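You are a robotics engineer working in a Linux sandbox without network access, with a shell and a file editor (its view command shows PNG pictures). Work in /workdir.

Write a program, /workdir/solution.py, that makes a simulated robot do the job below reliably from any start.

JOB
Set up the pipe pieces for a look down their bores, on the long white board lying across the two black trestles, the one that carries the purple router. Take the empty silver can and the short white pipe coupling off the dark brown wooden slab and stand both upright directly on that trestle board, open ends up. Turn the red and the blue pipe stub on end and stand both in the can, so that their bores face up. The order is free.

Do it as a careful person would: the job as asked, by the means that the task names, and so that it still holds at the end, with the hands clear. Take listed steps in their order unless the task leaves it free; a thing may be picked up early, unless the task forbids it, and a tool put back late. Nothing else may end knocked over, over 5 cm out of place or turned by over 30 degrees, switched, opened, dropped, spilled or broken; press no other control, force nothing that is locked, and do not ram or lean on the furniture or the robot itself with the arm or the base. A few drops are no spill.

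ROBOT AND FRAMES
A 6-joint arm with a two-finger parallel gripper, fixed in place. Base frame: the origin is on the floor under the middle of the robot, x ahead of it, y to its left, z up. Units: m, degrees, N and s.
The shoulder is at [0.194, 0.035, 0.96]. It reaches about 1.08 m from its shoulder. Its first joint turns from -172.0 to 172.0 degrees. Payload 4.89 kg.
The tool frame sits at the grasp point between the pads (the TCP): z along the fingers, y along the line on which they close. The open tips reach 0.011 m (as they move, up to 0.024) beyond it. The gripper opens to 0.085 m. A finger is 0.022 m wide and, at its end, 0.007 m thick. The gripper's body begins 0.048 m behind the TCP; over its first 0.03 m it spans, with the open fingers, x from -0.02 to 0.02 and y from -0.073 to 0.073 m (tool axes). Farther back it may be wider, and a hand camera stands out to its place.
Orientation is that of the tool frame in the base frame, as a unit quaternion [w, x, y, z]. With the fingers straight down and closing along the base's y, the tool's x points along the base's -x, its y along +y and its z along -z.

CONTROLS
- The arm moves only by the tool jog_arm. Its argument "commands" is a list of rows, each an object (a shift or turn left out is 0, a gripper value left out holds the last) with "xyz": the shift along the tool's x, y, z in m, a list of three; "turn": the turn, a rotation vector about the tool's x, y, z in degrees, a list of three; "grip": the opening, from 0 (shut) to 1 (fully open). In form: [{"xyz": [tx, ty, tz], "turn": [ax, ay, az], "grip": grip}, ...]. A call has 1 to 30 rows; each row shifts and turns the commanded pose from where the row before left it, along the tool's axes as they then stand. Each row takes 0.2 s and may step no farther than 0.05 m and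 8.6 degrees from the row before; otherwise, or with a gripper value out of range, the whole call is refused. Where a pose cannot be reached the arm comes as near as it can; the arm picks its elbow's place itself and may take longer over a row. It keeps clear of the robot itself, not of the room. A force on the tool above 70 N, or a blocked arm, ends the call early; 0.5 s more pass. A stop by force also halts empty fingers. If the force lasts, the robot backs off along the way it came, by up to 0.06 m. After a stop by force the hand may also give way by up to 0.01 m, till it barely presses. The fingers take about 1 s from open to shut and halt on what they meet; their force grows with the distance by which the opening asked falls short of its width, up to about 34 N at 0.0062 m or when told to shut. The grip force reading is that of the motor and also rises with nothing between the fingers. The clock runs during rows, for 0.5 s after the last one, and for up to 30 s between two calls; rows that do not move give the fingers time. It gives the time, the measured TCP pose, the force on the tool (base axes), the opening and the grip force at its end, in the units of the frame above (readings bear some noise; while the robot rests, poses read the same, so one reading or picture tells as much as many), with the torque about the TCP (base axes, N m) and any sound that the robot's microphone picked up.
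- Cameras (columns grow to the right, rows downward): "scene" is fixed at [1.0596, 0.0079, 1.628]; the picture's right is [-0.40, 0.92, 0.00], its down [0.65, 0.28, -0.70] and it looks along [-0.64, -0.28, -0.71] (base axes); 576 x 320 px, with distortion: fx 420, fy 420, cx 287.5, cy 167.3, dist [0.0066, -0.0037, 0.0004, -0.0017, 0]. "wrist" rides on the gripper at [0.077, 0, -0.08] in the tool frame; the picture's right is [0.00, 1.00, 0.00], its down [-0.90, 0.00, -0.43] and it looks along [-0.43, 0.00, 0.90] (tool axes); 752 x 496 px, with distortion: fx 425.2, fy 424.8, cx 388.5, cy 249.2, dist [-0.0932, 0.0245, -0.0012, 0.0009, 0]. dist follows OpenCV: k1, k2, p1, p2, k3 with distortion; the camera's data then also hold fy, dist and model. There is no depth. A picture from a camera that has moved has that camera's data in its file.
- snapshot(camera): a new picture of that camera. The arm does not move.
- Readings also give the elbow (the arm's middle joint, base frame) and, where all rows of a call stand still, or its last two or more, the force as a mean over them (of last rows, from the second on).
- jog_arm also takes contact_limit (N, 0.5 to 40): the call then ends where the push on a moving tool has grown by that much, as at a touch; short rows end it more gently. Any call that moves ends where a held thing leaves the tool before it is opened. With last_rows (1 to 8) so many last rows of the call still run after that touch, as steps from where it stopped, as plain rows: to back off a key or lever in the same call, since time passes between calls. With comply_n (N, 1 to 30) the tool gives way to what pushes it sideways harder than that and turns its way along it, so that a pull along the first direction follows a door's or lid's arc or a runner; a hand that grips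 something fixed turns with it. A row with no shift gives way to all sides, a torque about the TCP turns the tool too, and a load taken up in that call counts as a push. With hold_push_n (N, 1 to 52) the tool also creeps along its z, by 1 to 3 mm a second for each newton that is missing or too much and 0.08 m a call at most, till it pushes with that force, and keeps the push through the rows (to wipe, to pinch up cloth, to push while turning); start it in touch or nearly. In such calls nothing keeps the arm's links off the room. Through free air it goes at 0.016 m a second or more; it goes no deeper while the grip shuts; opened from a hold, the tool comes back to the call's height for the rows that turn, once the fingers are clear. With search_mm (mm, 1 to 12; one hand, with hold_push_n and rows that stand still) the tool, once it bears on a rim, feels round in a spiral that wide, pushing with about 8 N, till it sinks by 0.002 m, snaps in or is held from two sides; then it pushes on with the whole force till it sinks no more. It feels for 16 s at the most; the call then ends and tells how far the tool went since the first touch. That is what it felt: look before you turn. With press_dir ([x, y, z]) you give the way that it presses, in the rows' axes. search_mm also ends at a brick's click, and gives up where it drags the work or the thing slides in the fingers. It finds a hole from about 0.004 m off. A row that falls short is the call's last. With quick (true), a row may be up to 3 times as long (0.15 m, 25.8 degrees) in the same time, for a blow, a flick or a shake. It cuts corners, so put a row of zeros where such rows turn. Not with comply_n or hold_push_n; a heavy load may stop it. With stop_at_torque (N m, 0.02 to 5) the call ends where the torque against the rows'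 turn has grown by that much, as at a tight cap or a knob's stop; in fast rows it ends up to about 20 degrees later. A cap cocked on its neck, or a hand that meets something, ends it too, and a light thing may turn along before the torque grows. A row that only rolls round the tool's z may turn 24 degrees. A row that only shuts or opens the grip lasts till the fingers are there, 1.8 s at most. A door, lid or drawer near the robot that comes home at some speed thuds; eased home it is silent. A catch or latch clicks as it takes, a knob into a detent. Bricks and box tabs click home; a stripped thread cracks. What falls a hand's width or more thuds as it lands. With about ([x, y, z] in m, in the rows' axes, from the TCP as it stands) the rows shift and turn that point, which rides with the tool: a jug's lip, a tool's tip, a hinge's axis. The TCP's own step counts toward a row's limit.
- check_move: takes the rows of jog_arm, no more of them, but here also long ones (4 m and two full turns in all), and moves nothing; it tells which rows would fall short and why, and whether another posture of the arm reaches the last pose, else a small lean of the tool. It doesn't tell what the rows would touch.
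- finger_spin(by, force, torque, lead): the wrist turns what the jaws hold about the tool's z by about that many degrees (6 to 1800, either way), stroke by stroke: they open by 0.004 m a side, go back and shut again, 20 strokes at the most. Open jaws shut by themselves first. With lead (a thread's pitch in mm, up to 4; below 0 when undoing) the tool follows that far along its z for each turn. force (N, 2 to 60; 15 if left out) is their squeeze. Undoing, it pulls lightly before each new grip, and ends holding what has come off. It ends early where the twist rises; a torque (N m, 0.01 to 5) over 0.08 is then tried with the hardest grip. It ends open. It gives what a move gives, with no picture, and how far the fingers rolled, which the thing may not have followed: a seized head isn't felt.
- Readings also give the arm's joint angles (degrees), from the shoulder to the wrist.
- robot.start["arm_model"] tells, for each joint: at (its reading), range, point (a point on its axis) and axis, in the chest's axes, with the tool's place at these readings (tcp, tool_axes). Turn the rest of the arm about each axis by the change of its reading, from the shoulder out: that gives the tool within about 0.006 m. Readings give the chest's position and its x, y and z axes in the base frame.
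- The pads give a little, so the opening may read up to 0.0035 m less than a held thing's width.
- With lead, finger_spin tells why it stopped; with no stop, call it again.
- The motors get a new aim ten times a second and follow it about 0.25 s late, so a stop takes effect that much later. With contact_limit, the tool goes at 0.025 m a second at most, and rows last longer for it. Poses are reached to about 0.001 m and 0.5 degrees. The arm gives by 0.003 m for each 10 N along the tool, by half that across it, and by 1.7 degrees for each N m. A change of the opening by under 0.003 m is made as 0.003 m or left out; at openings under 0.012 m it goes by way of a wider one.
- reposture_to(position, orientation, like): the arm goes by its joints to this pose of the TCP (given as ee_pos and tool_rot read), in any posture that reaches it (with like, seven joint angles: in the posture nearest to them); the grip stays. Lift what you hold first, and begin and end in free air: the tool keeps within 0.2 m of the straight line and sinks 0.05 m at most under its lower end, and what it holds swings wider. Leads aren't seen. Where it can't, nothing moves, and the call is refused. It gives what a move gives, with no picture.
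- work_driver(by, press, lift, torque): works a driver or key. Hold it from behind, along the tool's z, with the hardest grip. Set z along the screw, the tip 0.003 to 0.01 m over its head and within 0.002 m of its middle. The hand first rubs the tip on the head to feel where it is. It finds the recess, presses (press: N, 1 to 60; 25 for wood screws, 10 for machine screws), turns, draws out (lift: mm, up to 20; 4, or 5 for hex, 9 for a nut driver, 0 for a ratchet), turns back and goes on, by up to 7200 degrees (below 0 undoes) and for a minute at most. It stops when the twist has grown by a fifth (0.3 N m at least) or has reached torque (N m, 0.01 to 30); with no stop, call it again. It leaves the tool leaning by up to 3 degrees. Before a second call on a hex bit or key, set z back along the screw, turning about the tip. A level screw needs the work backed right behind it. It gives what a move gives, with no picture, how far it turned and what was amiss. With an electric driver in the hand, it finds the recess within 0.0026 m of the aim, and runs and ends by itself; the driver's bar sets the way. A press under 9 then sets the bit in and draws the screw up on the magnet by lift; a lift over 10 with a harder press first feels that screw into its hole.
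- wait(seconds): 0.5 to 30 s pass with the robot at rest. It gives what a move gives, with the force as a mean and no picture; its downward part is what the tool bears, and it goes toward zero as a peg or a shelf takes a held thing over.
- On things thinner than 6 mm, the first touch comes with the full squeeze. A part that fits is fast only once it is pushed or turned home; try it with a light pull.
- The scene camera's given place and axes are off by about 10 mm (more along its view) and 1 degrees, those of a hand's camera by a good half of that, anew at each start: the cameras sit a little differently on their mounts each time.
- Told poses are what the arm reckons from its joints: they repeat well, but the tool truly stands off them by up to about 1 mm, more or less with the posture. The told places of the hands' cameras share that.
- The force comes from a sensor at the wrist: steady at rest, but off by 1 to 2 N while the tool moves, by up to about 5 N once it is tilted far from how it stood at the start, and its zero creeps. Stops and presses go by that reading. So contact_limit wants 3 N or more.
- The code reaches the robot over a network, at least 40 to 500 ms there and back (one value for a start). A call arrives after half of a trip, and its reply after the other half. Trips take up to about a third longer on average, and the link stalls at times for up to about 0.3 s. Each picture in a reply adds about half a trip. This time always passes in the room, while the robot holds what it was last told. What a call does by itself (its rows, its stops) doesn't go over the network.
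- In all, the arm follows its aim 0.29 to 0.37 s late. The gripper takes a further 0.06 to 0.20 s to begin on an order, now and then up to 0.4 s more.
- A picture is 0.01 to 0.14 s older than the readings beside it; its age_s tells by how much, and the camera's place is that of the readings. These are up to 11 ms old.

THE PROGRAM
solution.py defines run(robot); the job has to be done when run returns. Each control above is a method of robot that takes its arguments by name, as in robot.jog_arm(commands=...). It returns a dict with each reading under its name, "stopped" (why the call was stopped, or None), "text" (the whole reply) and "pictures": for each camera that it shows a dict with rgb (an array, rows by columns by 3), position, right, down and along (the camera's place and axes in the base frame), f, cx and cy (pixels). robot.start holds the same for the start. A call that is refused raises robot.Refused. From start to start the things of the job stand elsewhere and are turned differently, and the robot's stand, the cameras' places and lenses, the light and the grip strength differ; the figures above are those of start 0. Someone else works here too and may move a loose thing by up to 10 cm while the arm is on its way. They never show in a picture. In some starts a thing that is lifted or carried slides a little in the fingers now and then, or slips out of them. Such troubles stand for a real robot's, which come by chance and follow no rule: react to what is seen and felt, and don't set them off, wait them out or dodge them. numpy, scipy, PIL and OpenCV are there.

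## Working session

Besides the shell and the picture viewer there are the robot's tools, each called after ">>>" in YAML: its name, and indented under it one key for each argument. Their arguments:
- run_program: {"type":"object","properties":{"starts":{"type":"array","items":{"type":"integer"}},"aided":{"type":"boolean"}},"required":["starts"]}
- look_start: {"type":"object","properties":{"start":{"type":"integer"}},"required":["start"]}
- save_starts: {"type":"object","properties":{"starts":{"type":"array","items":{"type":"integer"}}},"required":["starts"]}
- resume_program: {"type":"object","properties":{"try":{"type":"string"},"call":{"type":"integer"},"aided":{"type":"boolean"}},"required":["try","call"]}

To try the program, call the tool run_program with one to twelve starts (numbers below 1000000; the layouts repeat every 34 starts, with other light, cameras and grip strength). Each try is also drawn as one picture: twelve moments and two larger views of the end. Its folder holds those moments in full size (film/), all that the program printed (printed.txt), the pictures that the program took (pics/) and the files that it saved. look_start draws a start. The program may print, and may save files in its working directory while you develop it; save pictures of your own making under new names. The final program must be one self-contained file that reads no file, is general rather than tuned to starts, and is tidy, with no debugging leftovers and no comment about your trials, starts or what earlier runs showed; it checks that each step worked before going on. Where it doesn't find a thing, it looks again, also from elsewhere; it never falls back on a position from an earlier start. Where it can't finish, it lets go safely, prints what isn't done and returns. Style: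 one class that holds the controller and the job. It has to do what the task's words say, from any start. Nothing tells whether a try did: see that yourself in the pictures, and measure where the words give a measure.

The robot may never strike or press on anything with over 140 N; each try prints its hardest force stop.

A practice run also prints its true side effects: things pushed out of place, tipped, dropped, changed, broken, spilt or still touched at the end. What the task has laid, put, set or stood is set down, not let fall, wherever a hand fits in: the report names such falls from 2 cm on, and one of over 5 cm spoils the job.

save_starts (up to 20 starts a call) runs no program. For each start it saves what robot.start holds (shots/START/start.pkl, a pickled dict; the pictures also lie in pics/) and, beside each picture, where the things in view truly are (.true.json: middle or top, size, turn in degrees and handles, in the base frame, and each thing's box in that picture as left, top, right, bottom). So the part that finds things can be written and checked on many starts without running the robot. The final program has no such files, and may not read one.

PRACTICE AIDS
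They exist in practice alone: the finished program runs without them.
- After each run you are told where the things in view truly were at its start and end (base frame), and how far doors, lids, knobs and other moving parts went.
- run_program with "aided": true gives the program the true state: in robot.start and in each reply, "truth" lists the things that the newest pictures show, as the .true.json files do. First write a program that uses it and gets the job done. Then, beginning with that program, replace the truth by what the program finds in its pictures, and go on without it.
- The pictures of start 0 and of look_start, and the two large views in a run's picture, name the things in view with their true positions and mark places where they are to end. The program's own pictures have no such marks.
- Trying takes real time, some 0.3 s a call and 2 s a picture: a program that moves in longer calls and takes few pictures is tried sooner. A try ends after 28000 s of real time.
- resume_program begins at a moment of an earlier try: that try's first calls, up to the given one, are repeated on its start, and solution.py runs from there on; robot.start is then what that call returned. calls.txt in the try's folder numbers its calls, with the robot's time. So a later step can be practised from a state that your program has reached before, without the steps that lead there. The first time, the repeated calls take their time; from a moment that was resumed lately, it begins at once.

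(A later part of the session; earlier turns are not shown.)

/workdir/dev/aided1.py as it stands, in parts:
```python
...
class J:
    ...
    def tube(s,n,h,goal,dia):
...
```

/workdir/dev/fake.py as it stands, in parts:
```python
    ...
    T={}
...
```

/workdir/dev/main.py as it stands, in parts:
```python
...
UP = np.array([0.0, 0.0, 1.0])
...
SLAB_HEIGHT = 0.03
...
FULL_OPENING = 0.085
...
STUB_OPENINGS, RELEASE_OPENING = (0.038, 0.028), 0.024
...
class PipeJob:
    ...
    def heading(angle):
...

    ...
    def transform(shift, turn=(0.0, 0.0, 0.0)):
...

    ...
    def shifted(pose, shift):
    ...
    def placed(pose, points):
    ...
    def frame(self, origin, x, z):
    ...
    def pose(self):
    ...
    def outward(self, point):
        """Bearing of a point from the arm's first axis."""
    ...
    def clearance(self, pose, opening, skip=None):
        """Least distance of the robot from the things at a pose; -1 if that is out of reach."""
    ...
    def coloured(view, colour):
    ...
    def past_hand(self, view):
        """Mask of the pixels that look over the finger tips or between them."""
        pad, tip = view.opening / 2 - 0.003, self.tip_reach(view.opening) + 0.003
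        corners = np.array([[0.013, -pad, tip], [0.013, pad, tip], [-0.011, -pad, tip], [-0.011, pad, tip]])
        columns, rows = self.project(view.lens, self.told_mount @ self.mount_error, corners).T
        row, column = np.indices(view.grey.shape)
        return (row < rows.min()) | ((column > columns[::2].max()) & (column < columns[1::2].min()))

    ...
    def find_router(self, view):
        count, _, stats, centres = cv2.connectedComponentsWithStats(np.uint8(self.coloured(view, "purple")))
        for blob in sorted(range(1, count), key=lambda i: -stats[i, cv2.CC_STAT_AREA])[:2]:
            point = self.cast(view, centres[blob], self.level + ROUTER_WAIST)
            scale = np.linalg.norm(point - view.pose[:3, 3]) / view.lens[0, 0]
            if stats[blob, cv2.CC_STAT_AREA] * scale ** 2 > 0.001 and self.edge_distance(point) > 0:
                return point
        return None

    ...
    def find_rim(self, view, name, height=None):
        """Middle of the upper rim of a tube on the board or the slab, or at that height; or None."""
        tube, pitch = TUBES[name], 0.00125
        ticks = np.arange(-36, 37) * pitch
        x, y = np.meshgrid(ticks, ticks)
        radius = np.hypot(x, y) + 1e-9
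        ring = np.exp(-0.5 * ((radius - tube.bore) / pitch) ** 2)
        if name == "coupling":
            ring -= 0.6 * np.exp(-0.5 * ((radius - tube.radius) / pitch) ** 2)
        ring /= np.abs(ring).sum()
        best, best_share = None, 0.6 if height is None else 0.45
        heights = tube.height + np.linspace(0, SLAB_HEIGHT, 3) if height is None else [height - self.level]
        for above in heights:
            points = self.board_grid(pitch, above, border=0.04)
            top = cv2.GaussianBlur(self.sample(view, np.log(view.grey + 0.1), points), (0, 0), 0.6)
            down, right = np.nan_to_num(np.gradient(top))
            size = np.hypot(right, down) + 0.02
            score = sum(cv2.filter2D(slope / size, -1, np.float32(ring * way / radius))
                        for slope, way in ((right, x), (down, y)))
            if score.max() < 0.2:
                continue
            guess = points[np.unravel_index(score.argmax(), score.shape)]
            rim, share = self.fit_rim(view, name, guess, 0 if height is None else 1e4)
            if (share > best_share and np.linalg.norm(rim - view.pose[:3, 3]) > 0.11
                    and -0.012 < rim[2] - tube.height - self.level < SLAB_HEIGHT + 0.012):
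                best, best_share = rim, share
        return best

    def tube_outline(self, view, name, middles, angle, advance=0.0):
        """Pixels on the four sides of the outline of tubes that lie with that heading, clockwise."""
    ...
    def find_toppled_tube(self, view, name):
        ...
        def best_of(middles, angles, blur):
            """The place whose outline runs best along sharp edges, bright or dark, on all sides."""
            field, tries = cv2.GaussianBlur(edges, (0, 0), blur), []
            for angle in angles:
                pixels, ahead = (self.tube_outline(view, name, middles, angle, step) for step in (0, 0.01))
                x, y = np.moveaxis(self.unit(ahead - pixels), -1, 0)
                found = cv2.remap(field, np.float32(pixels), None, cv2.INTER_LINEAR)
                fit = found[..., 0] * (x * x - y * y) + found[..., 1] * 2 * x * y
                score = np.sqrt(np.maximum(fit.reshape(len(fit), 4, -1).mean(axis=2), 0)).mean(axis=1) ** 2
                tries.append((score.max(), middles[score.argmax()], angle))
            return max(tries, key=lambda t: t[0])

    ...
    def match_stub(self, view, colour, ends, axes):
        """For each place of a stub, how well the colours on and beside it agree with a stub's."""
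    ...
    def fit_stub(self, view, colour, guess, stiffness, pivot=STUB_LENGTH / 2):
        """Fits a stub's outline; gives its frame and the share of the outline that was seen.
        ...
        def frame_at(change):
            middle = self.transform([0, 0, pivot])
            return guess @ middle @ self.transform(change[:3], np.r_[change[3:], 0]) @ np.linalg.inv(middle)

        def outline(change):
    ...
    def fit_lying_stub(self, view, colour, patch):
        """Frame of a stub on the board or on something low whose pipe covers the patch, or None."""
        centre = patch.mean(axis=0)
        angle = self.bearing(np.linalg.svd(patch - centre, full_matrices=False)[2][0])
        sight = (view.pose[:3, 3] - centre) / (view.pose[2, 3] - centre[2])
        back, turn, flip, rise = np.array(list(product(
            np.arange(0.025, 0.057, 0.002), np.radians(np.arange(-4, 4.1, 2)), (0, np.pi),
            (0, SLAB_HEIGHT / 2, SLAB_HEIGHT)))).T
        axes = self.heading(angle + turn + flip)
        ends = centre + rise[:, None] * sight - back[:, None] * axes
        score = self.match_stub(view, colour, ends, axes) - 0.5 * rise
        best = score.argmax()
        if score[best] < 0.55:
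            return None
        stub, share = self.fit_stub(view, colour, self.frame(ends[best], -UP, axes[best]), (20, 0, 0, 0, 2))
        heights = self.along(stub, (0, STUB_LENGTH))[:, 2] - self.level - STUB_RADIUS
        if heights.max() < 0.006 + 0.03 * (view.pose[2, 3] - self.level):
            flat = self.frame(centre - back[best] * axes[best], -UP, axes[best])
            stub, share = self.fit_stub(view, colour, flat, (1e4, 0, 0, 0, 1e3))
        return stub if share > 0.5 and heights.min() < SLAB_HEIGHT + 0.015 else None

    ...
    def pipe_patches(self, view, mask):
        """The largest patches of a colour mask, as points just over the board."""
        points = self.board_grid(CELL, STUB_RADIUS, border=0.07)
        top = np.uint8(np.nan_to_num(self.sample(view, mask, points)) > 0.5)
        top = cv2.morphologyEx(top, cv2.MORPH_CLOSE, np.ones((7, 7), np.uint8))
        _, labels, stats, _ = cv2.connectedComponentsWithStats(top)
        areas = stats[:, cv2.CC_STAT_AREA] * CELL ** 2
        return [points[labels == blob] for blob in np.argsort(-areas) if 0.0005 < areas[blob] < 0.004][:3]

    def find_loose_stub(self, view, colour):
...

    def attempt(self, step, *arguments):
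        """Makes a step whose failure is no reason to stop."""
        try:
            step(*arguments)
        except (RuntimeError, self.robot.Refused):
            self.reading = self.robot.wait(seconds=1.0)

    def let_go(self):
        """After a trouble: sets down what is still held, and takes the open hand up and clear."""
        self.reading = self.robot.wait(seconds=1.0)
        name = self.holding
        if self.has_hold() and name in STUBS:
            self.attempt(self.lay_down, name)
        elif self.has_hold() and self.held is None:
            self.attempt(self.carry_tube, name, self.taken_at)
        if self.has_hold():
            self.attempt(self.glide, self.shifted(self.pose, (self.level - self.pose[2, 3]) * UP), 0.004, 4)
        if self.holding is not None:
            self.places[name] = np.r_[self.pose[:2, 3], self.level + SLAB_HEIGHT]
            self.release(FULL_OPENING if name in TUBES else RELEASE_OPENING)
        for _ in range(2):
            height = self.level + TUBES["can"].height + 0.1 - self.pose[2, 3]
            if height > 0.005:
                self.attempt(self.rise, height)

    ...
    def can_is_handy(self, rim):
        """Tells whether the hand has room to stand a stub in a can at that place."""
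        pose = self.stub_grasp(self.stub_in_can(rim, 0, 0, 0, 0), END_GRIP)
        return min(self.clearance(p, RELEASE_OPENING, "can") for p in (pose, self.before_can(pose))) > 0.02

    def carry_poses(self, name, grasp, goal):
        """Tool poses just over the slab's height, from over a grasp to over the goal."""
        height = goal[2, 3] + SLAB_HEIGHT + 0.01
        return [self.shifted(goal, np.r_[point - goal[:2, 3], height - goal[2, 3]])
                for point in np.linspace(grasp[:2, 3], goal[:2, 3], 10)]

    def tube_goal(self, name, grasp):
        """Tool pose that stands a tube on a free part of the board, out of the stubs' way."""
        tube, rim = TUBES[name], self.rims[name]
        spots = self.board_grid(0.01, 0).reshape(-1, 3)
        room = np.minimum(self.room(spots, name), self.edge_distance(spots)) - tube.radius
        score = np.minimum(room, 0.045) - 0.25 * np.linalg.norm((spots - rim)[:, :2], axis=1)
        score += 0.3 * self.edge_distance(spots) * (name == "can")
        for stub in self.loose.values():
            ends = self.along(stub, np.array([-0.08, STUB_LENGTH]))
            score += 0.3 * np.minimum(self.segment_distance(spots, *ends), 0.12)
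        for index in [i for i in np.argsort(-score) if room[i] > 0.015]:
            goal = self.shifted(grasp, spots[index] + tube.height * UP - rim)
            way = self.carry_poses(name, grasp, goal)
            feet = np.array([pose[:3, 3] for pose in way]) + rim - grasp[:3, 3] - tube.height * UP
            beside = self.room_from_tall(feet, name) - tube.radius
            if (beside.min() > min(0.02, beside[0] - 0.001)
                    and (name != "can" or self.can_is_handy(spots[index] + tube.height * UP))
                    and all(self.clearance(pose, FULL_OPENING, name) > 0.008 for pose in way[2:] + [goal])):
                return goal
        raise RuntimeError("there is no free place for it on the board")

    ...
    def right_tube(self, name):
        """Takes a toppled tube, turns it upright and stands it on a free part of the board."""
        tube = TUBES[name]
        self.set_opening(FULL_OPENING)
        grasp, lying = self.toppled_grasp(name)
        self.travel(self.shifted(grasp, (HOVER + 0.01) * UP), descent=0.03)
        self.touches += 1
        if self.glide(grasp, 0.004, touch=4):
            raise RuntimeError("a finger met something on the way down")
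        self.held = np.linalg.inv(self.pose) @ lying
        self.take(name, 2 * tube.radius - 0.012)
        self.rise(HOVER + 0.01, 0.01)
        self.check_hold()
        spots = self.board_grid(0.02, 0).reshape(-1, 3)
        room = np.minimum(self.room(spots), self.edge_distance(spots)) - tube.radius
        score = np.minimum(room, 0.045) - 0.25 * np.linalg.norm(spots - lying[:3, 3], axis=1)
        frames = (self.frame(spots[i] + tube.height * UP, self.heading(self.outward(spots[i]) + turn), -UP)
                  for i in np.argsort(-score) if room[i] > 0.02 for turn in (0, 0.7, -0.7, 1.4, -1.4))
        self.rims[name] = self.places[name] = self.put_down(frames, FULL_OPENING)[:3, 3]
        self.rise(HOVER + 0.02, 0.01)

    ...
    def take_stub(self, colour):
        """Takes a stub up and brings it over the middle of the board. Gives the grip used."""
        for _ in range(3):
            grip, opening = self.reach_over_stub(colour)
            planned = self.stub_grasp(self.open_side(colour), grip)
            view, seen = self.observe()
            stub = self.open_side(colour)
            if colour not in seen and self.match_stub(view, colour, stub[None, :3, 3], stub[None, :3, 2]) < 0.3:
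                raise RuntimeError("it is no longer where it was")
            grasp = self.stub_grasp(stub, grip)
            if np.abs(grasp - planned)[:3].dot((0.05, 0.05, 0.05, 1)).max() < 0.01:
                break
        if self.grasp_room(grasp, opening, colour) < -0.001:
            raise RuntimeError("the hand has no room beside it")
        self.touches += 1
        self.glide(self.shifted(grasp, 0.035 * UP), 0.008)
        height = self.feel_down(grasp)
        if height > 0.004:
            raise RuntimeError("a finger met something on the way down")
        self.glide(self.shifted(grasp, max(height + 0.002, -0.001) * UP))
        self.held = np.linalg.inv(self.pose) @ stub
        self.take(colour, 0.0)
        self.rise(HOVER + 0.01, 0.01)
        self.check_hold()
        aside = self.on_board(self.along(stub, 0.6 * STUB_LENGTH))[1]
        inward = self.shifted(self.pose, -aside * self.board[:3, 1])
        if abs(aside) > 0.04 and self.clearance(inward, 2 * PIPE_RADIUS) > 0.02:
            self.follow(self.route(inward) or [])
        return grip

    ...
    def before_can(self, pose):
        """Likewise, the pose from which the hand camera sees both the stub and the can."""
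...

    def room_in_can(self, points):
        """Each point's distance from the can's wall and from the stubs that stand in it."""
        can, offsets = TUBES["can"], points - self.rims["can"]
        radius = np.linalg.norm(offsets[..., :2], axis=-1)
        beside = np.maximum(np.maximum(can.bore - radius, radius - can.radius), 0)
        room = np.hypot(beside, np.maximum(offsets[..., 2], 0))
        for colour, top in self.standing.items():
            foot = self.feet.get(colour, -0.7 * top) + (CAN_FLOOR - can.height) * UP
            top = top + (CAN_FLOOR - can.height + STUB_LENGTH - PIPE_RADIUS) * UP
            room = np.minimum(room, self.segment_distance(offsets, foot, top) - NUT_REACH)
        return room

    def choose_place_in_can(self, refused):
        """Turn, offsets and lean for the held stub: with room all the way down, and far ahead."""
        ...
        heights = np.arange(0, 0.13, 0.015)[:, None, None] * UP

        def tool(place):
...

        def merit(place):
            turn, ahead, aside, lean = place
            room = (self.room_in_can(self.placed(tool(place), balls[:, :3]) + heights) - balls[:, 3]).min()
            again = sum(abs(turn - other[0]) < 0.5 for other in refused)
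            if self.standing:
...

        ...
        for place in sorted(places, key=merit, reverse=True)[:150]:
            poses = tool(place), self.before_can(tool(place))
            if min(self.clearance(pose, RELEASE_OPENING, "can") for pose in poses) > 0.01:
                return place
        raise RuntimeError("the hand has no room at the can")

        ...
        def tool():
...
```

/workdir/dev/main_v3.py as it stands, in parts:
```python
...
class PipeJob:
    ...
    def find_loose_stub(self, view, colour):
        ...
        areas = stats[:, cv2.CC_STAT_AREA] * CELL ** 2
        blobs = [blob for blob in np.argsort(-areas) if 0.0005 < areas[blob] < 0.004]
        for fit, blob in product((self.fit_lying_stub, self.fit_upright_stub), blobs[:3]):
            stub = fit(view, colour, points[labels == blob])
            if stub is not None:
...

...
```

```bash
cd /workdir/dev; python - <<'E'
s=open('main.py').read()
def rep(a,b,n=1):
    global s
    assert s.count(a)==n,(s.count(a),a)
    s=s.replace(a,b)
rep("def carry_poses(self, name, grasp, goal):","def carry_poses(self, grasp, goal):")
rep("self.carry_poses(name, ","self.carry_poses(",2)
rep("corners = np.array([[0.013, -pad, tip], [0.013, pad, tip], [-0.011, -pad, tip], [-0.011, pad, tip]])","corners = np.array(list(product((0.013, -0.011), (-pad, pad), [tip])))")
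rep("""        count, _, stats, centres = cv2.connectedComponentsWithStats(np.uint8(self.coloured(view, "purple")))
""","""        purple = np.uint8(self.coloured(view, "purple"))
        count, _, stats, centres = cv2.connectedComponentsWithStats(purple)
""")
rep("""        heights = tube.height + np.linspace(0, SLAB_HEIGHT, 3) if height is None else [height - self.level]
        for above in heights:
""","""        heights = tube.height + np.linspace(0, SLAB_HEIGHT, 3)
        for above in heights if height is None else [height - self.level]:
""")
rep("""                pixels, ahead = (self.tube_outline(view, name, middles, angle, step) for step in (0, 0.01))
""","""                pixels = self.tube_outline(view, name, middles, angle)
                ahead = self.tube_outline(view, name, middles, angle, advance=0.01)
""")
rep("""                score = np.sqrt(np.maximum(fit.reshape(len(fit), 4, -1).mean(axis=2), 0)).mean(axis=1) ** 2
""","""                sides = np.maximum(fit.reshape(len(fit), 4, -1).mean(axis=2), 0)
                score = np.sqrt(sides).mean(axis=1) ** 2
""")
rep("""            return guess @ middle @ self.transform(change[:3], np.r_[change[3:], 0]) @ np.linalg.inv(middle)
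""","""            motion = self.transform(change[:3], np.r_[change[3:], 0])
            return guess @ middle @ motion @ np.linalg.inv(middle)
""")
rep("""        stub, share = self.fit_stub(view, colour, self.frame(ends[best], -UP, axes[best]), (20, 0, 0, 0, 2))
""","""        guess = self.frame(ends[best], -UP, axes[best])
        stub, share = self.fit_stub(view, colour, guess, (20, 0, 0, 0, 2))
""")
rep("""        return [points[labels == blob] for blob in np.argsort(-areas) if 0.0005 < areas[blob] < 0.004][:3]
""","""        blobs = [blob for blob in np.argsort(-areas) if 0.0005 < areas[blob] < 0.004]
        return [points[labels == blob] for blob in blobs[:3]]
""")
rep("""    def attempt(self, step, *arguments):
        \"\"\"Makes a step whose failure is no reason to stop.\"\"\"
        try:
            step(*arguments)
""","""    def attempt(self, step, *arguments, **options):
        \"\"\"Makes a step whose failure is no reason to stop.\"\"\"
        try:
            step(*arguments, **options)
""")
rep("""            self.attempt(self.glide, self.shifted(self.pose, (self.level - self.pose[2, 3]) * UP), 0.004, 4)
""","""            on_board = self.shifted(self.pose, (self.level - self.pose[2, 3]) * UP)
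            self.attempt(self.glide, on_board, 0.004, touch=4)
""")
rep("""        return min(self.clearance(p, RELEASE_OPENING, "can") for p in (pose, self.before_can(pose))) > 0.02
""","""        return self.room_at_can(pose) > 0.02
""")
rep("""            poses = tool(place), self.before_can(tool(place))
            if min(self.clearance(pose, RELEASE_OPENING, "can") for pose in poses) > 0.01:
""","""            if self.room_at_can(tool(place)) > 0.01:
""")
rep('''    def room_in_can(self, points):
''','''    def room_at_can(self, pose):
        """The robot's least distance from the other things, at such a pose and before the can."""
        return min(self.clearance(p, RELEASE_OPENING, "can") for p in (pose, self.before_can(pose)))

    def room_in_can(self, points):
''')
rep("""                    and all(self.clearance(pose, FULL_OPENING, name) > 0.008 for pose in way[2:] + [goal])):
""","""                    and all(self.clearance(p, FULL_OPENING, name) > 0.008 for p in way[2:] + [goal])):
""")
rep("""        frames = (self.frame(spots[i] + tube.height * UP, self.heading(self.outward(spots[i]) + turn), -UP)
                  for i in np.argsort(-score) if room[i] > 0.02 for turn in (0, 0.7, -0.7, 1.4, -1.4))
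""","""        rims = [spots[i] + tube.height * UP for i in np.argsort(-score) if room[i] > 0.02]
        frames = (self.frame(rim, self.heading(self.outward(rim) + turn), -UP)
                  for rim, turn in product(rims, (0, 0.7, -0.7, 1.4, -1.4)))
""")
rep("""            if colour not in seen and self.match_stub(view, colour, stub[None, :3, 3], stub[None, :3, 2]) < 0.3:
""","""            match = self.match_stub(view, colour, stub[None, :3, 3], stub[None, :3, 2])[0]
            if colour not in seen and match < 0.3:
""")
rep("""            room = (self.room_in_can(self.placed(tool(place), balls[:, :3]) + heights) - balls[:, 3]).min()
""","""            swept = self.placed(tool(place), balls[:, :3]) + heights
            room = (self.room_in_can(swept) - balls[:, 3]).min()
""")
open('main.py','w').write(s)
print(max(map(len,s.splitlines())),len(s.splitlines()))
E
export OMP_NUM_THREADS=1 OPENBLAS_NUM_THREADS=1; cat t_plan.py | head -50; (timeout 550 python t_plan.py 0 > p0.txt 2>&1 & timeout 550 python t_plan.py 1 > p1.txt 2>&1; wait); cat p0.txt p1.txt | cut -c1-200
```

```text
105 1479
from fake import *
from scipy.spatial.transform import Rotation as Rot
import traceback
N={'can':'stir stick can','coupling':'drain coupling','red':'red pipe stub','blue':'blue pipe stub'}
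class Rob:
    Refused=ValueError
    def __init__(s,st): s.start=st; s.r={k:st[k] for k in('ee_pos','tool_rot','width')}; s.r['stopped']=None; s.rows=0; s.j=None
    def check_move(s,commands): assert 0<len(commands)<=30; return {}
    def wait(s,seconds): return dict(s.r)
    def jog_arm(s,commands,contact_limit=None):
        T=s.j.pose; assert 0<len(commands)<=30
        for c in commands:
            s.rows+=1
            if 'grip' in c:
                w=c['grip']*0.085; s.r['width']={0:0.016,68:0.079,44:0.055}.get(round(w*1000),w); continue
            assert np.linalg.norm(c['xyz'])<=0.05 and np.linalg.norm(c['turn'])<=8.6,c
            T=T@s.j.transform(c['xyz'],np.radians(c['turn']))
            if s.j.inverse(T,strict=False) is None: print('   unreachable row')
        x,y,z,w=Rot.from_matrix(T[:3,:3]).as_quat(); s.r.update(ee_pos=T[:3,3].copy(),tool_rot=[w,x,y,z]); return dict(s.r)
class J(PipeJob):
    def survey(j):
        T=j.T; b=T['primed board']; j.board=j.transform(np.r_[b['centre'][:2],0.809],np.radians(b['yaw'])*UP); j.clear_map()
        ok=[j.aim(p,M.SURVEY_HEIGHT,0) and round(np.degrees(np.arccos(-j.pose[2,2]))) for p in j.stations()]; j.log.append(f'survey{ok}')
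        j.bare[:]=True
        sg=np.sign(j.on_board(np.array(T['drain coupling']['centre'])))
        T['walnut worktop sample']=dict(centre=j.placed(j.board,sg*[0.178,0.059,0]),yaw=b['yaw'],size=[.22,.12,.03])
        for n in('walnut worktop sample','copper elbow'):
            if n not in T: continue
            t=T[n]; l=j.placed(np.linalg.inv(j.transform(t['centre'],np.radians(t['yaw'])*UP)),j.cells)
            j.bare&=~((abs(l[...,0])<t['size'][0]/2+0.003)&(abs(l[...,1])<t['size'][1]/2+0.003)) if 'wal' in n else np.hypot(l[...,0],l[...,1])>0.032
        j.gap=M.CELL*cv2.distanceTransform(np.uint8(j.bare),cv2.DIST_L2,0)
        sg=np.sign(j.on_board(np.array(T['walnut worktop sample']['centre']))[0])
        j.router=np.array(T['trim router']['centre']) if 'trim router' in T else j.placed(j.board,np.array([-0.38*sg,0,0.1]))
        for n,k in N.items():
            t=T[k]
            if n in M.TUBES: j.rims[n]=j.places[n]=np.r_[t['centre'][:2],t['foot_top_z'][1]]
            else:
                a=j.heading(np.radians(t['yaw'])); j.loose[n]=j.frame(t['centre']-0.07*a,-UP,a); j.places[n]=np.array(t['centre'])
    def see(j): return None
    def observe(j): return None,set(N)
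    def measure_held(j,v,c): pass
    def find_rim(j,v,n,height=None): return j.rims[n]
    def feel_down(j,goal,beyond=0): j.glide(goal); return -0.002
    def reach_over_stub(j,c):
        g=super().reach_over_stub(c); j.log.append(f"{c}{'' if g[0]==M.END_GRIP else g[0]}{'' if g[1]>0.03 else 'N'}:{1000*j.grasp_room(j.stub_grasp(j.loose[c],g[0]),g[1],c):.0f}"); return g
    def line_up(j,c,r):
        p,g=super().line_up(c,r); j.log.append('in%.1f,%.0f,%.0f,%.0f'%(p[0],1000*p[1],1000*p[2],np.degrees(p[3]))); j.log.append('%.1f'%(1000*(j.room_in_can(j.placed(g,(b:=j.hand_balls(0.024))[:,:3]))-b[:,3]).min())); j.top=(j.stub_in_can(j.rims['can'],*p)[:3,3]-j.rims['can'])*[1,1,0]; return p,g
    def stand_in_can(j,c): super().stand_in_can(c); j.standing[c]=j.top
    def move_tube(j,n): super().move_tube(n); j.log.append(f'{n}{(100*j.on_board(j.rims[n])[:2]).round().astype(int).tolist()}')
def merged(s):
0 survey[0, 0, 0, 0] can[-2, 0] coupling[37, 6] red:73 !Stopped: 'NoneType' object has no attribute 'pose' !Not done: the blue stub does not stand in the can. !Not done: the red stub does not stand in
2 survey[15, 0, 0, 0] can[-2, 0] coupling[22, -8] red:5 !Stopped: 'NoneType' object has no attribute 'pose' !Not done: the blue stub does not stand in the can. !Not done: the red stub does not stand i
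4 survey[15, 0, 0, 0] can[-2, 0] coupling[24, -8] red:146 !Stopped: 'NoneType' object has no attribute 'pose' !Not done: the blue stub does not stand in the can. !Not done: the red stub does not stand
6 survey[0, 0, 0, 15] can[-2, 0] coupling[21, -8] red(0.048, 75, -1):73 !Stopped: 'NoneType' object has no attribute 'pose' !Not done: the blue stub does not stand in the can. !Not done: the red stub 
8 survey[0, 0, 0, 0] can[-2, 0] coupling[21, -8] red:13 !Stopped: 'NoneType' object has no attribute 'pose' !Not done: the blue stub does not stand in the can. !Not done: the red stub does not stand i
10 survey[0, 0, 0, 15] can[-2, 0] coupling[23, -8] red:29 !Stopped: 'NoneType' object has no attribute 'pose' !Not done: the blue stub does not stand in the can. !Not done: the red stub does not stand
12 survey[0, 0, 0, 30] can[-2, 0] coupling[37, 6] red:59 !Stopped: 'NoneType' object has no attribute 'pose' !Not done: the blue stub does not stand in the can. !Not done: the red stub does not stand 
14 survey[15, 0, 0, 0] can[-2, 0] coupling[37, 2] red(0.048, 90, 1):141 !Stopped: 'NoneType' object has no attribute 'pose' !Not done: the blue stub does not stand in the can. !Not done: the red stub 
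16 survey[0, 0, 0, 15] can[-2, 0] coupling[19, -8] red(0.048, 90, 1):48 !Stopped: 'NoneType' object has no attribute 'pose' !Not done: the blue stub does not stand in the can. !Not done: the red stub 
18 survey[0, 0, 0, 15] can[-2, 0] coupling[24, -8] red:14 !Stopped: 'NoneType' object has no attribute 'pose' !Not done: the blue stub does not stand in the can. !Not done: the red stub does not stand
20 survey[0, 0, 0, 0] can[-2, 0] coupling[37, 7] red:28 !Stopped: 'NoneType' object has no attribute 'pose' !Not done: the blue stub does not stand in the can. !Not done: the red stub does not stand i
22 survey[15, 0, 0, 0] can[-2, 0] coupling[26, -8] red(0.048, 90, 1):80 !Stopped: 'NoneType' object has no attribute 'pose' !Not done: the blue stub does not stand in the can. !Not done: the red stub 
24 survey[0, 0, 0, 0] can[-2, 0] coupling[24, -8] red:44 !Stopped: 'NoneType' object has no attribute 'pose' !Not done: the blue stub does not stand in the can. !Not done: the red stub does not stand 
26 survey[0, 0, 0, 15] can[-2, 0] coupling[37, 7] red(0.048, 90, 1):136 !Stopped: 'NoneType' object has no attribute 'pose' !Not done: the blue stub does not stand in the can. !Not done: the red stub 
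28 survey[15, 0, 0, 0] can[-2, 0] coupling[22, -8] red:91 !Stopped: 'NoneType' object has no attribute 'pose' !Not done: the blue stub does not stand in the can. !Not done: the red stub does not stand
30 survey[15, 0, 0, 0] can[-2, 0] coupling[26, -8] red(0.048, 90, 1):27 !Stopped: 'NoneType' object has no attribute 'pose' !Not done: the blue stub does not stand in the can. !Not done: the red stub 
32 survey[0, 0, 0, 0] can[-2, 0] coupling[14, -8] red(0.048, 90, -1):32 !Stopped: 'NoneType' object has no attribute 'pose' !Not done: the blue stub does not stand in the can. !Not done: the red stub 
1 survey[15, 0, 0, 0] can[-2, 0] coupling[23, -8] red(0.048, 90, 1):12 !Stopped: 'NoneType' object has no attribute 'pose' !Not done: the blue stub does not stand in the can. !Not done: the red stub d
3 survey[0, 0, 0, 15] can[-2, 0] coupling[37, 4] red:71 !Stopped: 'NoneType' object has no attribute 'pose' !Not done: the blue stub does not stand in the can. !Not done: the red stub does not stand i
5 survey[0, 0, 0, 0] can[-2, 0] coupling[24, -8] red(0.048, 90, 1):39 !Stopped: 'NoneType' object has no attribute 'pose' !Not done: the blue stub does not stand in the can. !Not done: the red stub do
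7 survey[15, 0, 0, 0] can[-2, 0] coupling[36, 4] red:25 !Stopped: 'NoneType' object has no attribute 'pose' !Not done: the blue stub does not stand in the can. !Not done: the red stub does not stand i
9 survey[0, 0, 0, 0] can[-2, 0] coupling[24, -8] red(0.048, 90, 1):142 !Stopped: 'NoneType' object has no attribute 'pose' !Not done: the blue stub does not stand in the can. !Not done: the red stub d
11 survey[0, 0, 0, 0] can[-2, 0] coupling[37, 6] red(0.048, 90, -1):153 !Stopped: 'NoneType' object has no attribute 'pose' !Not done: the blue stub does not stand in the can. !Not done: the red stub 
13 survey[0, 0, 15, 30] can[-2, 0] coupling[40, 7] red:14 !Stopped: 'NoneType' object has no attribute 'pose' !Not done: the blue stub does not stand in the can. !Not done: the red stub does not stand
15 survey[0, 0, 0, 0] can[-2, 0] coupling[37, 7] red:78 !Stopped: 'NoneType' object has no attribute 'pose' !Not done: the blue stub does not stand in the can. !Not done: the red stub does not stand i
17 survey[15, 0, 0, 0] can[-2, 0] coupling[21, -8] red:9 !Stopped: 'NoneType' object has no attribute 'pose' !Not done: the blue stub does not stand in the can. !Not done: the red stub does not stand 
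19 survey[15, 0, 0, 0] can[-2, 0] coupling[37, 1] red:38 !Stopped: 'NoneType' object has no attribute 'pose' !Not done: the blue stub does not stand in the can. !Not done: the red stub does not stand 
21 survey[0, 0, 0, 0] can[-2, 0] coupling[19, -8] red:80 !Stopped: 'NoneType' object has no attribute 'pose' !Not done: the blue stub does not stand in the can. !Not done: the red stub does not stand 
23 survey[0, 0, 0, 0] can[-2, 0] coupling[25, -8] red:14 !Stopped: 'NoneType' object has no attribute 'pose' !Not done: the blue stub does not stand in the can. !Not done: the red stub does not stand 
25 survey[15, 0, 0, 0] can[-2, 0] coupling[25, -8] red:32 !Stopped: 'NoneType' object has no attribute 'pose' !Not done: the blue stub does not stand in the can. !Not done: the red stub does not stand
27 survey[0, 0, 0, 0] can[-2, 0] coupling[23, -8] red(0.048, 90, 1):104 !Stopped: 'NoneType' object has no attribute 'pose' !Not done: the blue stub does not stand in the can. !Not done: the red stub 
29 survey[15, 0, 0, 0] can[-2, 0] coupling[11, -8] red:14 !Stopped: 'NoneType' object has no attribute 'pose' !Not done: the blue stub does not stand in the can. !Not done: the red stub does not stand
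31 survey[0, 0, 0, 0] can[-2, 0] coupling[24, -8] red(0.048, 90, 1):46 !Stopped: 'NoneType' object has no attribute 'pose' !Not done: the blue stub does not stand in the can. !Not done: the red stub d
33 survey[0, 0, 0, 15] can[-2, 0] coupling[23, -8] red(0.048, 75, -1):79 !Stopped: 'NoneType' object has no attribute 'pose' !Not done: the blue stub does not stand in the can. !Not done: the red stub
```

```bash
cd /workdir/dev; sed -i 's/    def measure_held(j,v,c): pass/    def measure_held(j,v,c): pass\n    def match_stub(j,*a): return [1]/' t_plan.py; export OMP_NUM_THREADS=1 OPENBLAS_NUM_THREADS=1; (timeout 570 python t_plan.py 0 > p0.txt 2>&1 & timeout 570 python t_plan.py 1 > p1.txt 2>&1; wait); cat p0.txt p1.txt | wc -l; grep -c "Not done\|Stopped\|unreach" p0.txt p1.txt; cat p0.txt p1.txt | sed 's/.*coupling\[[^]]*\]//' | cut -c1-170 | head -12; cp main.py ../solution.py
```

```text
34
p0.txt:0
p1.txt:0
 red:73 in0.0,20,0,2 6.8 blue:46 in0.0,-16,0,5 7.3 472 2s
 red:5 in0.0,20,0,2 6.8 blue:125 in0.0,-16,0,5 7.3 422 2s
 red:146 in0.0,20,0,2 6.8 blue(0.048, 90, 1):86 blue:158 in0.0,-16,0,5 7.3 478 2s
 red(0.048, 75, -1):73 red:50 in0.0,20,0,2 6.8 blue:49 in0.0,-16,0,5 7.3 541 9s
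 red:13 in0.0,20,0,2 6.8 blue(0.048, 90, 1):75 blue:24 in0.0,-16,0,5 7.3 501 2s
 red:29 in0.0,20,0,2 6.8 blue(0.048, 90, -1):128 blue:20 in0.0,-16,0,5 7.3 478 2s
 red:59 in0.0,20,0,2 6.8 blue:85 in0.0,-16,0,5 7.3 438 2s
 red(0.048, 90, 1):141 red:90 in0.0,20,0,2 6.8 blue:46 in0.0,-16,0,5 7.3 537 3s
 red(0.048, 90, 1):48 red:41 in0.0,20,0,2 6.8 blue:115 in0.0,-16,0,5 7.3 546 3s
 red:14 in0.0,20,0,2 6.8 blue(0.048, 90, 1):186 blue:71 in0.0,-16,0,5 7.3 471 3s
 red:28 in0.0,20,0,2 6.8 blue:27 in0.0,-16,0,5 7.3 455 2s
 red(0.048, 90, 1):80 red:22 in0.0,20,0,2 6.8 blue(0.048, 90, 1):153 blue:235 in0.0,-16,0,5 7.3 607 4s
```

>>> run_program:
  starts: [714,715,716,717,718,719,720,721,722,723,724,725]

```text
start 714: the program ran to its end; ended at 234 s after 139 calls; force stops 0; side effects: none; picture: runs/019_start714/film.png
truly, at the start (base frame, m): stir stick can middle [0.642, -0.113, 0.899], turned -31.0 degrees; primed board middle [0.58, 0.02, 0.799], turned -83.0 degrees; drain coupling middle [0.667, -0.21, 0.861], turned -180.0 degrees; red pipe stub middle [0.517, -0.294, 0.818], turned -68.0 degrees; blue pipe stub middle [0.741, -0.48, 0.818], turned -13.0 degrees
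truly, at the end (base frame, m): stir stick can middle [0.574, 0.045, 0.869], turned -34.0 degrees; primed board middle [0.58, 0.02, 0.799], turned -83.0 degrees; drain coupling middle [0.693, -0.342, 0.831], turned -177.0 degrees; red pipe stub middle [0.593, 0.047, 0.883], turned 113.0 degrees; blue pipe stub middle [0.555, 0.044, 0.883], turned 113.0 degrees; battery pack middle [0.54, 0.4, 1.021], turned -170.0 degrees; walnut worktop sample middle [0.66, -0.15, 0.824], turned -83.0 degrees
truly, parts that move: trim router switch turns from 0 (shut) to 50 (open) degrees: -0 at the start, -0 to -0 on the way, -0 at the end
Done: can and coupling stand on the board, and both stubs stand in the can.

start 715: the program ran to its end; ended at 289 s after 143 calls; force stops 0; side effects: none; picture: runs/019_start715/film.png
truly, at the start (base frame, m): stir stick can middle [0.735, -0.099, 0.899], turned 100.0 degrees; primed board middle [0.68, 0.02, 0.799], turned -83.0 degrees; drain coupling middle [0.758, -0.218, 0.861], turned -55.0 degrees; red pipe stub middle [0.739, -0.315, 0.818], turned -165.0 degrees; blue pipe stub middle [0.645, -0.527, 0.818], turned -39.0 degrees
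truly, at the end (base frame, m): stir stick can middle [0.674, 0.042, 0.869], turned 100.0 degrees; primed board middle [0.68, 0.02, 0.799], turned -83.0 degrees; drain coupling middle [0.637, -0.215, 0.831], turned -55.0 degrees; red pipe stub middle [0.692, 0.045, 0.883], turned -99.0 degrees; blue pipe stub middle [0.68, 0.033, 0.881], turned 160.0 degrees; battery pack middle [0.64, 0.4, 1.021], turned -170.0 degrees; walnut worktop sample middle [0.76, -0.15, 0.824], turned -83.0 degrees
truly, parts that move: trim router switch turns from 0 (shut) to 50 (open) degrees: -0 at the start, -0 to -0 on the way, -0 at the end
Done: can and coupling stand on the board, and both stubs stand in the can.

start 716: the program ran to its end; ended at 231 s after 124 calls; force stops 0; side effects: none; picture: runs/019_start716/film.png
truly, at the start (base frame, m): stir stick can middle [0.703, -0.145, 0.899], turned 180.0 degrees; primed board middle [0.63, -0.03, 0.799], turned -83.0 degrees; drain coupling middle [0.704, -0.243, 0.861], turned 108.0 degrees; red pipe stub middle [0.655, -0.412, 0.818], turned -108.0 degrees; blue pipe stub middle [0.727, -0.409, 0.818], turned 73.0 degrees
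truly, at the end (base frame, m): stir stick can middle [0.627, -0.006, 0.869], turned -180.0 degrees; primed board middle [0.63, -0.03, 0.799], turned -83.0 degrees; drain coupling middle [0.586, -0.243, 0.831], turned 108.0 degrees; red pipe stub middle [0.651, -0.006, 0.883], turned -166.0 degrees; blue pipe stub middle [0.632, 0.003, 0.88], turned -158.0 degrees; battery pack middle [0.59, 0.35, 1.021], turned -170.0 degrees; walnut worktop sample middle [0.71, -0.2, 0.824], turned -83.0 degrees
truly, parts that move: trim router switch turns from 0 (shut) to 50 (open) degrees: -0 at the start, -0 to -0 on the way, -0 at the end
Done: can and coupling stand on the board, and both stubs stand in the can.

start 717: the program ran to its end; ended at 266 s after 159 calls; force stops 0; side effects: none; picture: runs/019_start717/film.png
truly, at the start (base frame, m): stir stick can middle [0.678, -0.131, 0.899], turned 95.0 degrees; primed board middle [0.63, -0.03, 0.799], turned -83.0 degrees; drain coupling middle [0.695, -0.253, 0.861], turned -91.0 degrees; red pipe stub middle [0.563, -0.336, 0.818], turned 51.0 degrees; blue pipe stub middle [0.653, -0.522, 0.818], turned 159.0 degrees; battery pack middle [0.59, 0.35, 1.021], turned -170.0 degrees; trim router middle [0.586, 0.349, 0.903], turned -170.0 degrees; trim router switch middle [0.582, 0.394, 0.919], turned to -0.0 degrees (shut 0.0, open 50.0)
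truly, at the end (base frame, m): stir stick can middle [0.626, -0.014, 0.869], turned 96.0 degrees; primed board middle [0.63, -0.03, 0.799], turned -83.0 degrees; drain coupling middle [0.714, -0.396, 0.831], turned -90.0 degrees; red pipe stub middle [0.644, -0.015, 0.883], turned -132.0 degrees; blue pipe stub middle [0.612, -0.014, 0.883], turned -133.0 degrees; walnut worktop sample middle [0.71, -0.2, 0.824], turned -83.0 degrees; battery pack middle [0.59, 0.35, 1.021], turned -170.0 degrees
truly, parts that move: trim router switch turns from 0 (shut) to 50 (open) degrees: -0 at the start, -0 to -0 on the way, -0 at the end
Done: can and coupling stand on the board, and both stubs stand in the can.

start 718: the program ran to its end; ended at 226 s after 145 calls; force stops 0; side effects: none; picture: runs/019_start718/film.png
truly, at the start (base frame, m): stir stick can middle [0.726, -0.156, 0.899], turned -94.0 degrees; primed board middle [0.63, -0.03, 0.799], turned -83.0 degrees; drain coupling middle [0.717, -0.26, 0.861], turned -180.0 degrees; red pipe stub middle [0.607, -0.463, 0.818], turned 85.0 degrees; blue pipe stub middle [0.802, -0.427, 0.818], turned 79.0 degrees
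truly, at the end (base frame, m): stir stick can middle [0.631, -0.016, 0.869], turned -89.0 degrees; primed board middle [0.63, -0.03, 0.799], turned -83.0 degrees; drain coupling middle [0.583, -0.269, 0.831], turned -179.0 degrees; red pipe stub middle [0.647, -0.018, 0.883], turned 50.0 degrees; blue pipe stub middle [0.617, -0.015, 0.883], turned 50.0 degrees; walnut worktop sample middle [0.71, -0.2, 0.824], turned -83.0 degrees; battery pack middle [0.59, 0.35, 1.021], turned -170.0 degrees
truly, parts that move: trim router switch turns from 0 (shut) to 50 (open) degrees: -0 at the start, -0 to -0 on the way, -0 at the end
Done: can and coupling stand on the board, and both stubs stand in the can.

start 719: the program ran to its end; ended at 239 s after 147 calls; force stops 0; side effects: none; picture: runs/019_start719/film.png
truly, at the start (base frame, m): stir stick can middle [0.653, -0.095, 0.899], turned -180.0 degrees; primed board middle [0.58, 0.02, 0.799], turned -83.0 degrees; drain coupling middle [0.681, -0.204, 0.861], turned 45.0 degrees; red pipe stub middle [0.675, -0.34, 0.818], turned -171.0 degrees; blue pipe stub middle [0.64, -0.492, 0.818], turned -139.0 degrees
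truly, at the end (base frame, m): stir stick can middle [0.578, 0.045, 0.869], turned -180.0 degrees; primed board middle [0.58, 0.02, 0.799], turned -83.0 degrees; drain coupling middle [0.531, -0.153, 0.831], turned 46.0 degrees; red pipe stub middle [0.6, 0.047, 0.883], turned -70.0 degrees; blue pipe stub middle [0.565, 0.045, 0.883], turned -70.0 degrees; battery pack middle [0.54, 0.4, 1.021], turned -170.0 degrees; walnut worktop sample middle [0.66, -0.15, 0.824], turned -83.0 degrees
truly, parts that move: trim router switch turns from 0 (shut) to 50 (open) degrees: -0 at the start, -0 to -0 on the way, -0 at the end
Done: can and coupling stand on the board, and both stubs stand in the can.

start 720: the program ran to its end; ended at 273 s after 154 calls; force stops 0; side effects: none; picture: runs/019_start720/film.png
truly, at the start (base frame, m): stir stick can middle [0.772, -0.214, 0.899], turned -101.0 degrees; primed board middle [0.68, -0.08, 0.799], turned -83.0 degrees; drain coupling middle [0.744, -0.308, 0.861], turned -97.0 degrees; red pipe stub middle [0.833, -0.457, 0.818], turned 99.0 degrees; blue pipe stub middle [0.674, -0.48, 0.818], turned -35.0 degrees
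truly, at the end (base frame, m): stir stick can middle [0.674, -0.057, 0.869], turned -101.0 degrees; primed board middle [0.68, -0.08, 0.799], turned -83.0 degrees; drain coupling middle [0.626, -0.234, 0.831], turned -92.0 degrees; red pipe stub middle [0.692, -0.059, 0.883], turned 36.0 degrees; blue pipe stub middle [0.66, -0.056, 0.883], turned 35.0 degrees; battery pack middle [0.64, 0.3, 1.021], turned -170.0 degrees; walnut worktop sample middle [0.76, -0.25, 0.824], turned -83.0 degrees
truly, parts that move: trim router switch turns from 0 (shut) to 50 (open) degrees: -0 at the start, -0 to -0 on the way, -0 at the end
Done: can and coupling stand on the board, and both stubs stand in the can.

start 721: the program ran to its end; ended at 234 s after 146 calls; force stops 0; side effects: none; picture: runs/019_start721/film.png
truly, at the start (base frame, m): stir stick can middle [0.753, -0.145, 0.899], turned 180.0 degrees; primed board middle [0.68, -0.03, 0.799], turned -83.0 degrees; drain coupling middle [0.767, -0.26, 0.861], turned 180.0 degrees; red pipe stub middle [0.638, -0.243, 0.818], turned 94.0 degrees; blue pipe stub middle [0.72, -0.51, 0.818], turned -140.0 degrees; battery pack middle [0.64, 0.35, 1.021], turned -170.0 degrees
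truly, at the end (base frame, m): stir stick can middle [0.676, -0.011, 0.869], turned 179.0 degrees; primed board middle [0.68, -0.03, 0.799], turned -83.0 degrees; drain coupling middle [0.771, -0.383, 0.831], turned -179.0 degrees; red pipe stub middle [0.694, -0.011, 0.883], turned -57.0 degrees; blue pipe stub middle [0.658, -0.011, 0.883], turned -58.0 degrees; walnut worktop sample middle [0.76, -0.2, 0.824], turned -83.0 degrees; battery pack middle [0.64, 0.35, 1.021], turned -170.0 degrees
truly, parts that move: trim router switch turns from 0 (shut) to 50 (open) degrees: -0 at the start, -0 to -0 on the way, -0 at the end
Done: can and coupling stand on the board, and both stubs stand in the can.

start 722: the program ran to its end; ended at 268 s after 147 calls; force stops 0; side effects: none; picture: runs/019_start722/film.png
truly, at the start (base frame, m): stir stick can middle [0.722, -0.094, 0.899], turned 15.0 degrees; primed board middle [0.63, 0.02, 0.799], turned -83.0 degrees; drain coupling middle [0.741, -0.213, 0.861], turned 115.0 degrees; red pipe stub middle [0.723, -0.315, 0.818], turned -1.0 degrees; blue pipe stub middle [0.658, -0.39, 0.818], turned -170.0 degrees; battery pack middle [0.59, 0.4, 1.021], turned -170.0 degrees; trim router middle [0.586, 0.399, 0.903], turned -170.0 degrees; trim router switch middle [0.582, 0.445, 0.919], turned to -0.0 degrees (shut 0.0, open 50.0)
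truly, at the end (base frame, m): stir stick can middle [0.626, 0.045, 0.869], turned 18.0 degrees; primed board middle [0.63, 0.02, 0.799], turned -83.0 degrees; drain coupling middle [0.584, -0.192, 0.831], turned 115.0 degrees; red pipe stub middle [0.643, 0.045, 0.883], turned 162.0 degrees; blue pipe stub middle [0.611, 0.043, 0.883], turned 162.0 degrees; battery pack middle [0.59, 0.4, 1.021], turned -170.0 degrees; walnut worktop sample middle [0.71, -0.15, 0.824], turned -83.0 degrees
truly, parts that move: trim router switch turns from 0 (shut) to 50 (open) degrees: -0 at the start, -0 to -0 on the way, -0 at the end
Done: can and coupling stand on the board, and both stubs stand in the can.

start 723: the program ran to its end; ended at 251 s after 162 calls; force stops 0; side effects: none; picture: runs/019_start723/film.png
truly, at the start (base frame, m): stir stick can middle [0.653, -0.095, 0.899], turned 180.0 degrees; primed board middle [0.58, 0.02, 0.799], turned -83.0 degrees; drain coupling middle [0.649, -0.21, 0.861], turned -72.0 degrees; red pipe stub middle [0.634, -0.518, 0.818], turned 162.0 degrees; blue pipe stub middle [0.705, -0.332, 0.818], turned -179.0 degrees
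truly, at the end (base frame, m): stir stick can middle [0.578, 0.036, 0.869], turned 180.0 degrees; primed board middle [0.58, 0.02, 0.799], turned -83.0 degrees; drain coupling middle [0.54, -0.222, 0.831], turned -73.0 degrees; red pipe stub middle [0.595, 0.037, 0.883], turned -60.0 degrees; blue pipe stub middle [0.563, 0.034, 0.883], turned -60.0 degrees; walnut worktop sample middle [0.66, -0.15, 0.824], turned -83.0 degrees; battery pack middle [0.54, 0.4, 1.021], turned -170.0 degrees
truly, parts that move: trim router switch turns from 0 (shut) to 50 (open) degrees: -0 at the start, -0 to -0 on the way, -0 at the end
Done: can and coupling stand on the board, and both stubs stand in the can.

start 724: the program ran to its end; ended at 227 s after 143 calls; force stops 0; side effects: none; picture: runs/019_start724/film.png
truly, at the start (base frame, m): stir stick can middle [0.703, -0.145, 0.899], turned -180.0 degrees; primed board middle [0.63, -0.03, 0.799], turned -83.0 degrees; drain coupling middle [0.715, -0.248, 0.861], turned 115.0 degrees; red pipe stub middle [0.647, -0.397, 0.818], turned 16.0 degrees; blue pipe stub middle [0.671, -0.526, 0.818], turned -58.0 degrees
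truly, at the end (base frame, m): stir stick can middle [0.637, -0.008, 0.869], turned 168.0 degrees; primed board middle [0.63, -0.03, 0.799], turned -83.0 degrees; drain coupling middle [0.589, -0.262, 0.831], turned 121.0 degrees; red pipe stub middle [0.656, -0.007, 0.883], turned -70.0 degrees; blue pipe stub middle [0.62, -0.008, 0.883], turned -70.0 degrees; battery pack middle [0.59, 0.35, 1.021], turned -170.0 degrees; walnut worktop sample middle [0.71, -0.2, 0.824], turned -83.0 degrees
truly, parts that move: trim router switch turns from 0 (shut) to 50 (open) degrees: -0 at the start, -0 to -0 on the way, -0 at the end
Done: can and coupling stand on the board, and both stubs stand in the can.

start 725: the program ran to its end; ended at 268 s after 168 calls; force stops 0; side effects: none; picture: runs/019_start725/film.png
truly, at the start (base frame, m): stir stick can middle [0.694, -0.104, 0.899], turned 139.0 degrees; primed board middle [0.63, 0.02, 0.799], turned -83.0 degrees; drain coupling middle [0.717, -0.21, 0.861], turned 180.0 degrees; red pipe stub middle [0.579, -0.522, 0.818], turned -63.0 degrees; blue pipe stub middle [0.787, -0.638, 0.818], turned 70.0 degrees
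truly, at the end (base frame, m): stir stick can middle [0.622, 0.041, 0.869], turned 138.0 degrees; primed board middle [0.63, 0.02, 0.799], turned -83.0 degrees; drain coupling middle [0.732, -0.339, 0.831], turned -179.0 degrees; red pipe stub middle [0.639, 0.045, 0.883], turned -96.0 degrees; blue pipe stub middle [0.607, 0.041, 0.883], turned -96.0 degrees; walnut worktop sample middle [0.71, -0.15, 0.824], turned -83.0 degrees; battery pack middle [0.59, 0.4, 1.021], turned -170.0 degrees
truly, parts that move: trim router switch turns from 0 (shut) to 50 (open) degrees: -0 at the start, -0 to -0 on the way, -0 at the end
Done: can and coupling stand on the board, and both stubs stand in the can.
```

View /workdir/runs/019_start716/film.png

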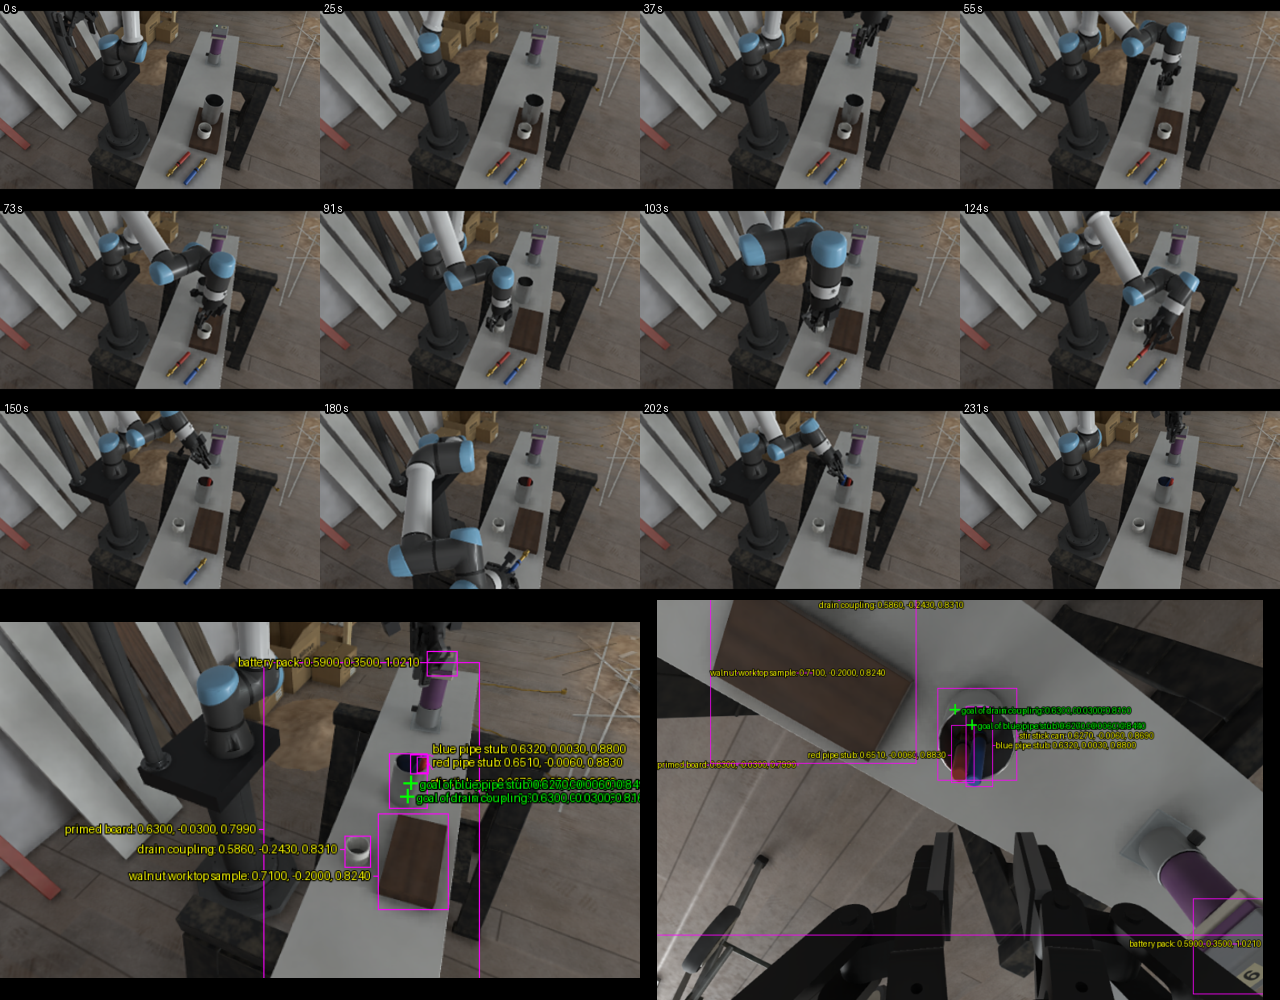

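```bash
cd /workdir/runs; ls 019_start716 019_start716/pics | head -50; tail -45 019_start716/calls.txt | cut -c1-160
```

```text
019_start716:
calls.txt
film
film.png
pics
printed.txt
solution.py

019_start716/pics:
000_scene.json
000_scene.png
000_wrist.json
000_wrist.png
005_wrist.json
005_wrist.png
009_wrist.json
009_wrist.png
012_wrist.json
012_wrist.png
016_wrist.json
016_wrist.png
020_wrist.json
020_wrist.png
025_wrist.json
025_wrist.png
041_wrist.json
041_wrist.png
045_wrist.json
045_wrist.png
049_wrist.json
049_wrist.png
065_wrist.json
065_wrist.png
069_wrist.json
069_wrist.png
075_wrist.json
075_wrist.png
083_wrist.json
083_wrist.png
088_wrist.json
088_wrist.png
091_wrist.json
091_wrist.png
102_wrist.json
102_wrist.png
106_wrist.json
106_wrist.png
110_wrist.json
110_wrist.png
121_wrist.json
80 155.2 s snapshot
81 156.3 s check_move
82 159.4 s jog_arm
83 159.8 s snapshot
84 161.9 s jog_arm
85 162.4 s check_move
86 167.5 s jog_arm
87 167.8 s snapshot
88 170.1 s jog_arm
89 172.3 s jog_arm
90 175.1 s jog_arm
91 176.3 s jog_arm
92 178.1 s jog_arm
93 180.5 s jog_arm
94 180.8 s check_move
95 182.3 s jog_arm
96 182.7 s snapshot
97 183.8 s check_move
98 189.8 s jog_arm
99 190.1 s snapshot
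100 191.2 s check_move
101 193.4 s jog_arm
102 193.7 s snapshot
103 195.5 s jog_arm
104 202.5 s jog_arm
105 203.7 s jog_arm
106 206.4 s jog_arm
107 207.8 s jog_arm
108 210.7 s jog_arm
109 212.3 s jog_arm
110 212.7 s check_move
111 216.4 s jog_arm
112 216.8 s snapshot
113 217.8 s check_move
114 220.4 s jog_arm
115 220.7 s snapshot
116 221.7 s check_move
117 224.1 s jog_arm
118 224.4 s snapshot
119 225.3 s check_move
120 227.7 s jog_arm
121 228.0 s snapshot
122 228.9 s check_move
123 230.1 s jog_arm
124 230.4 s snapshot
```

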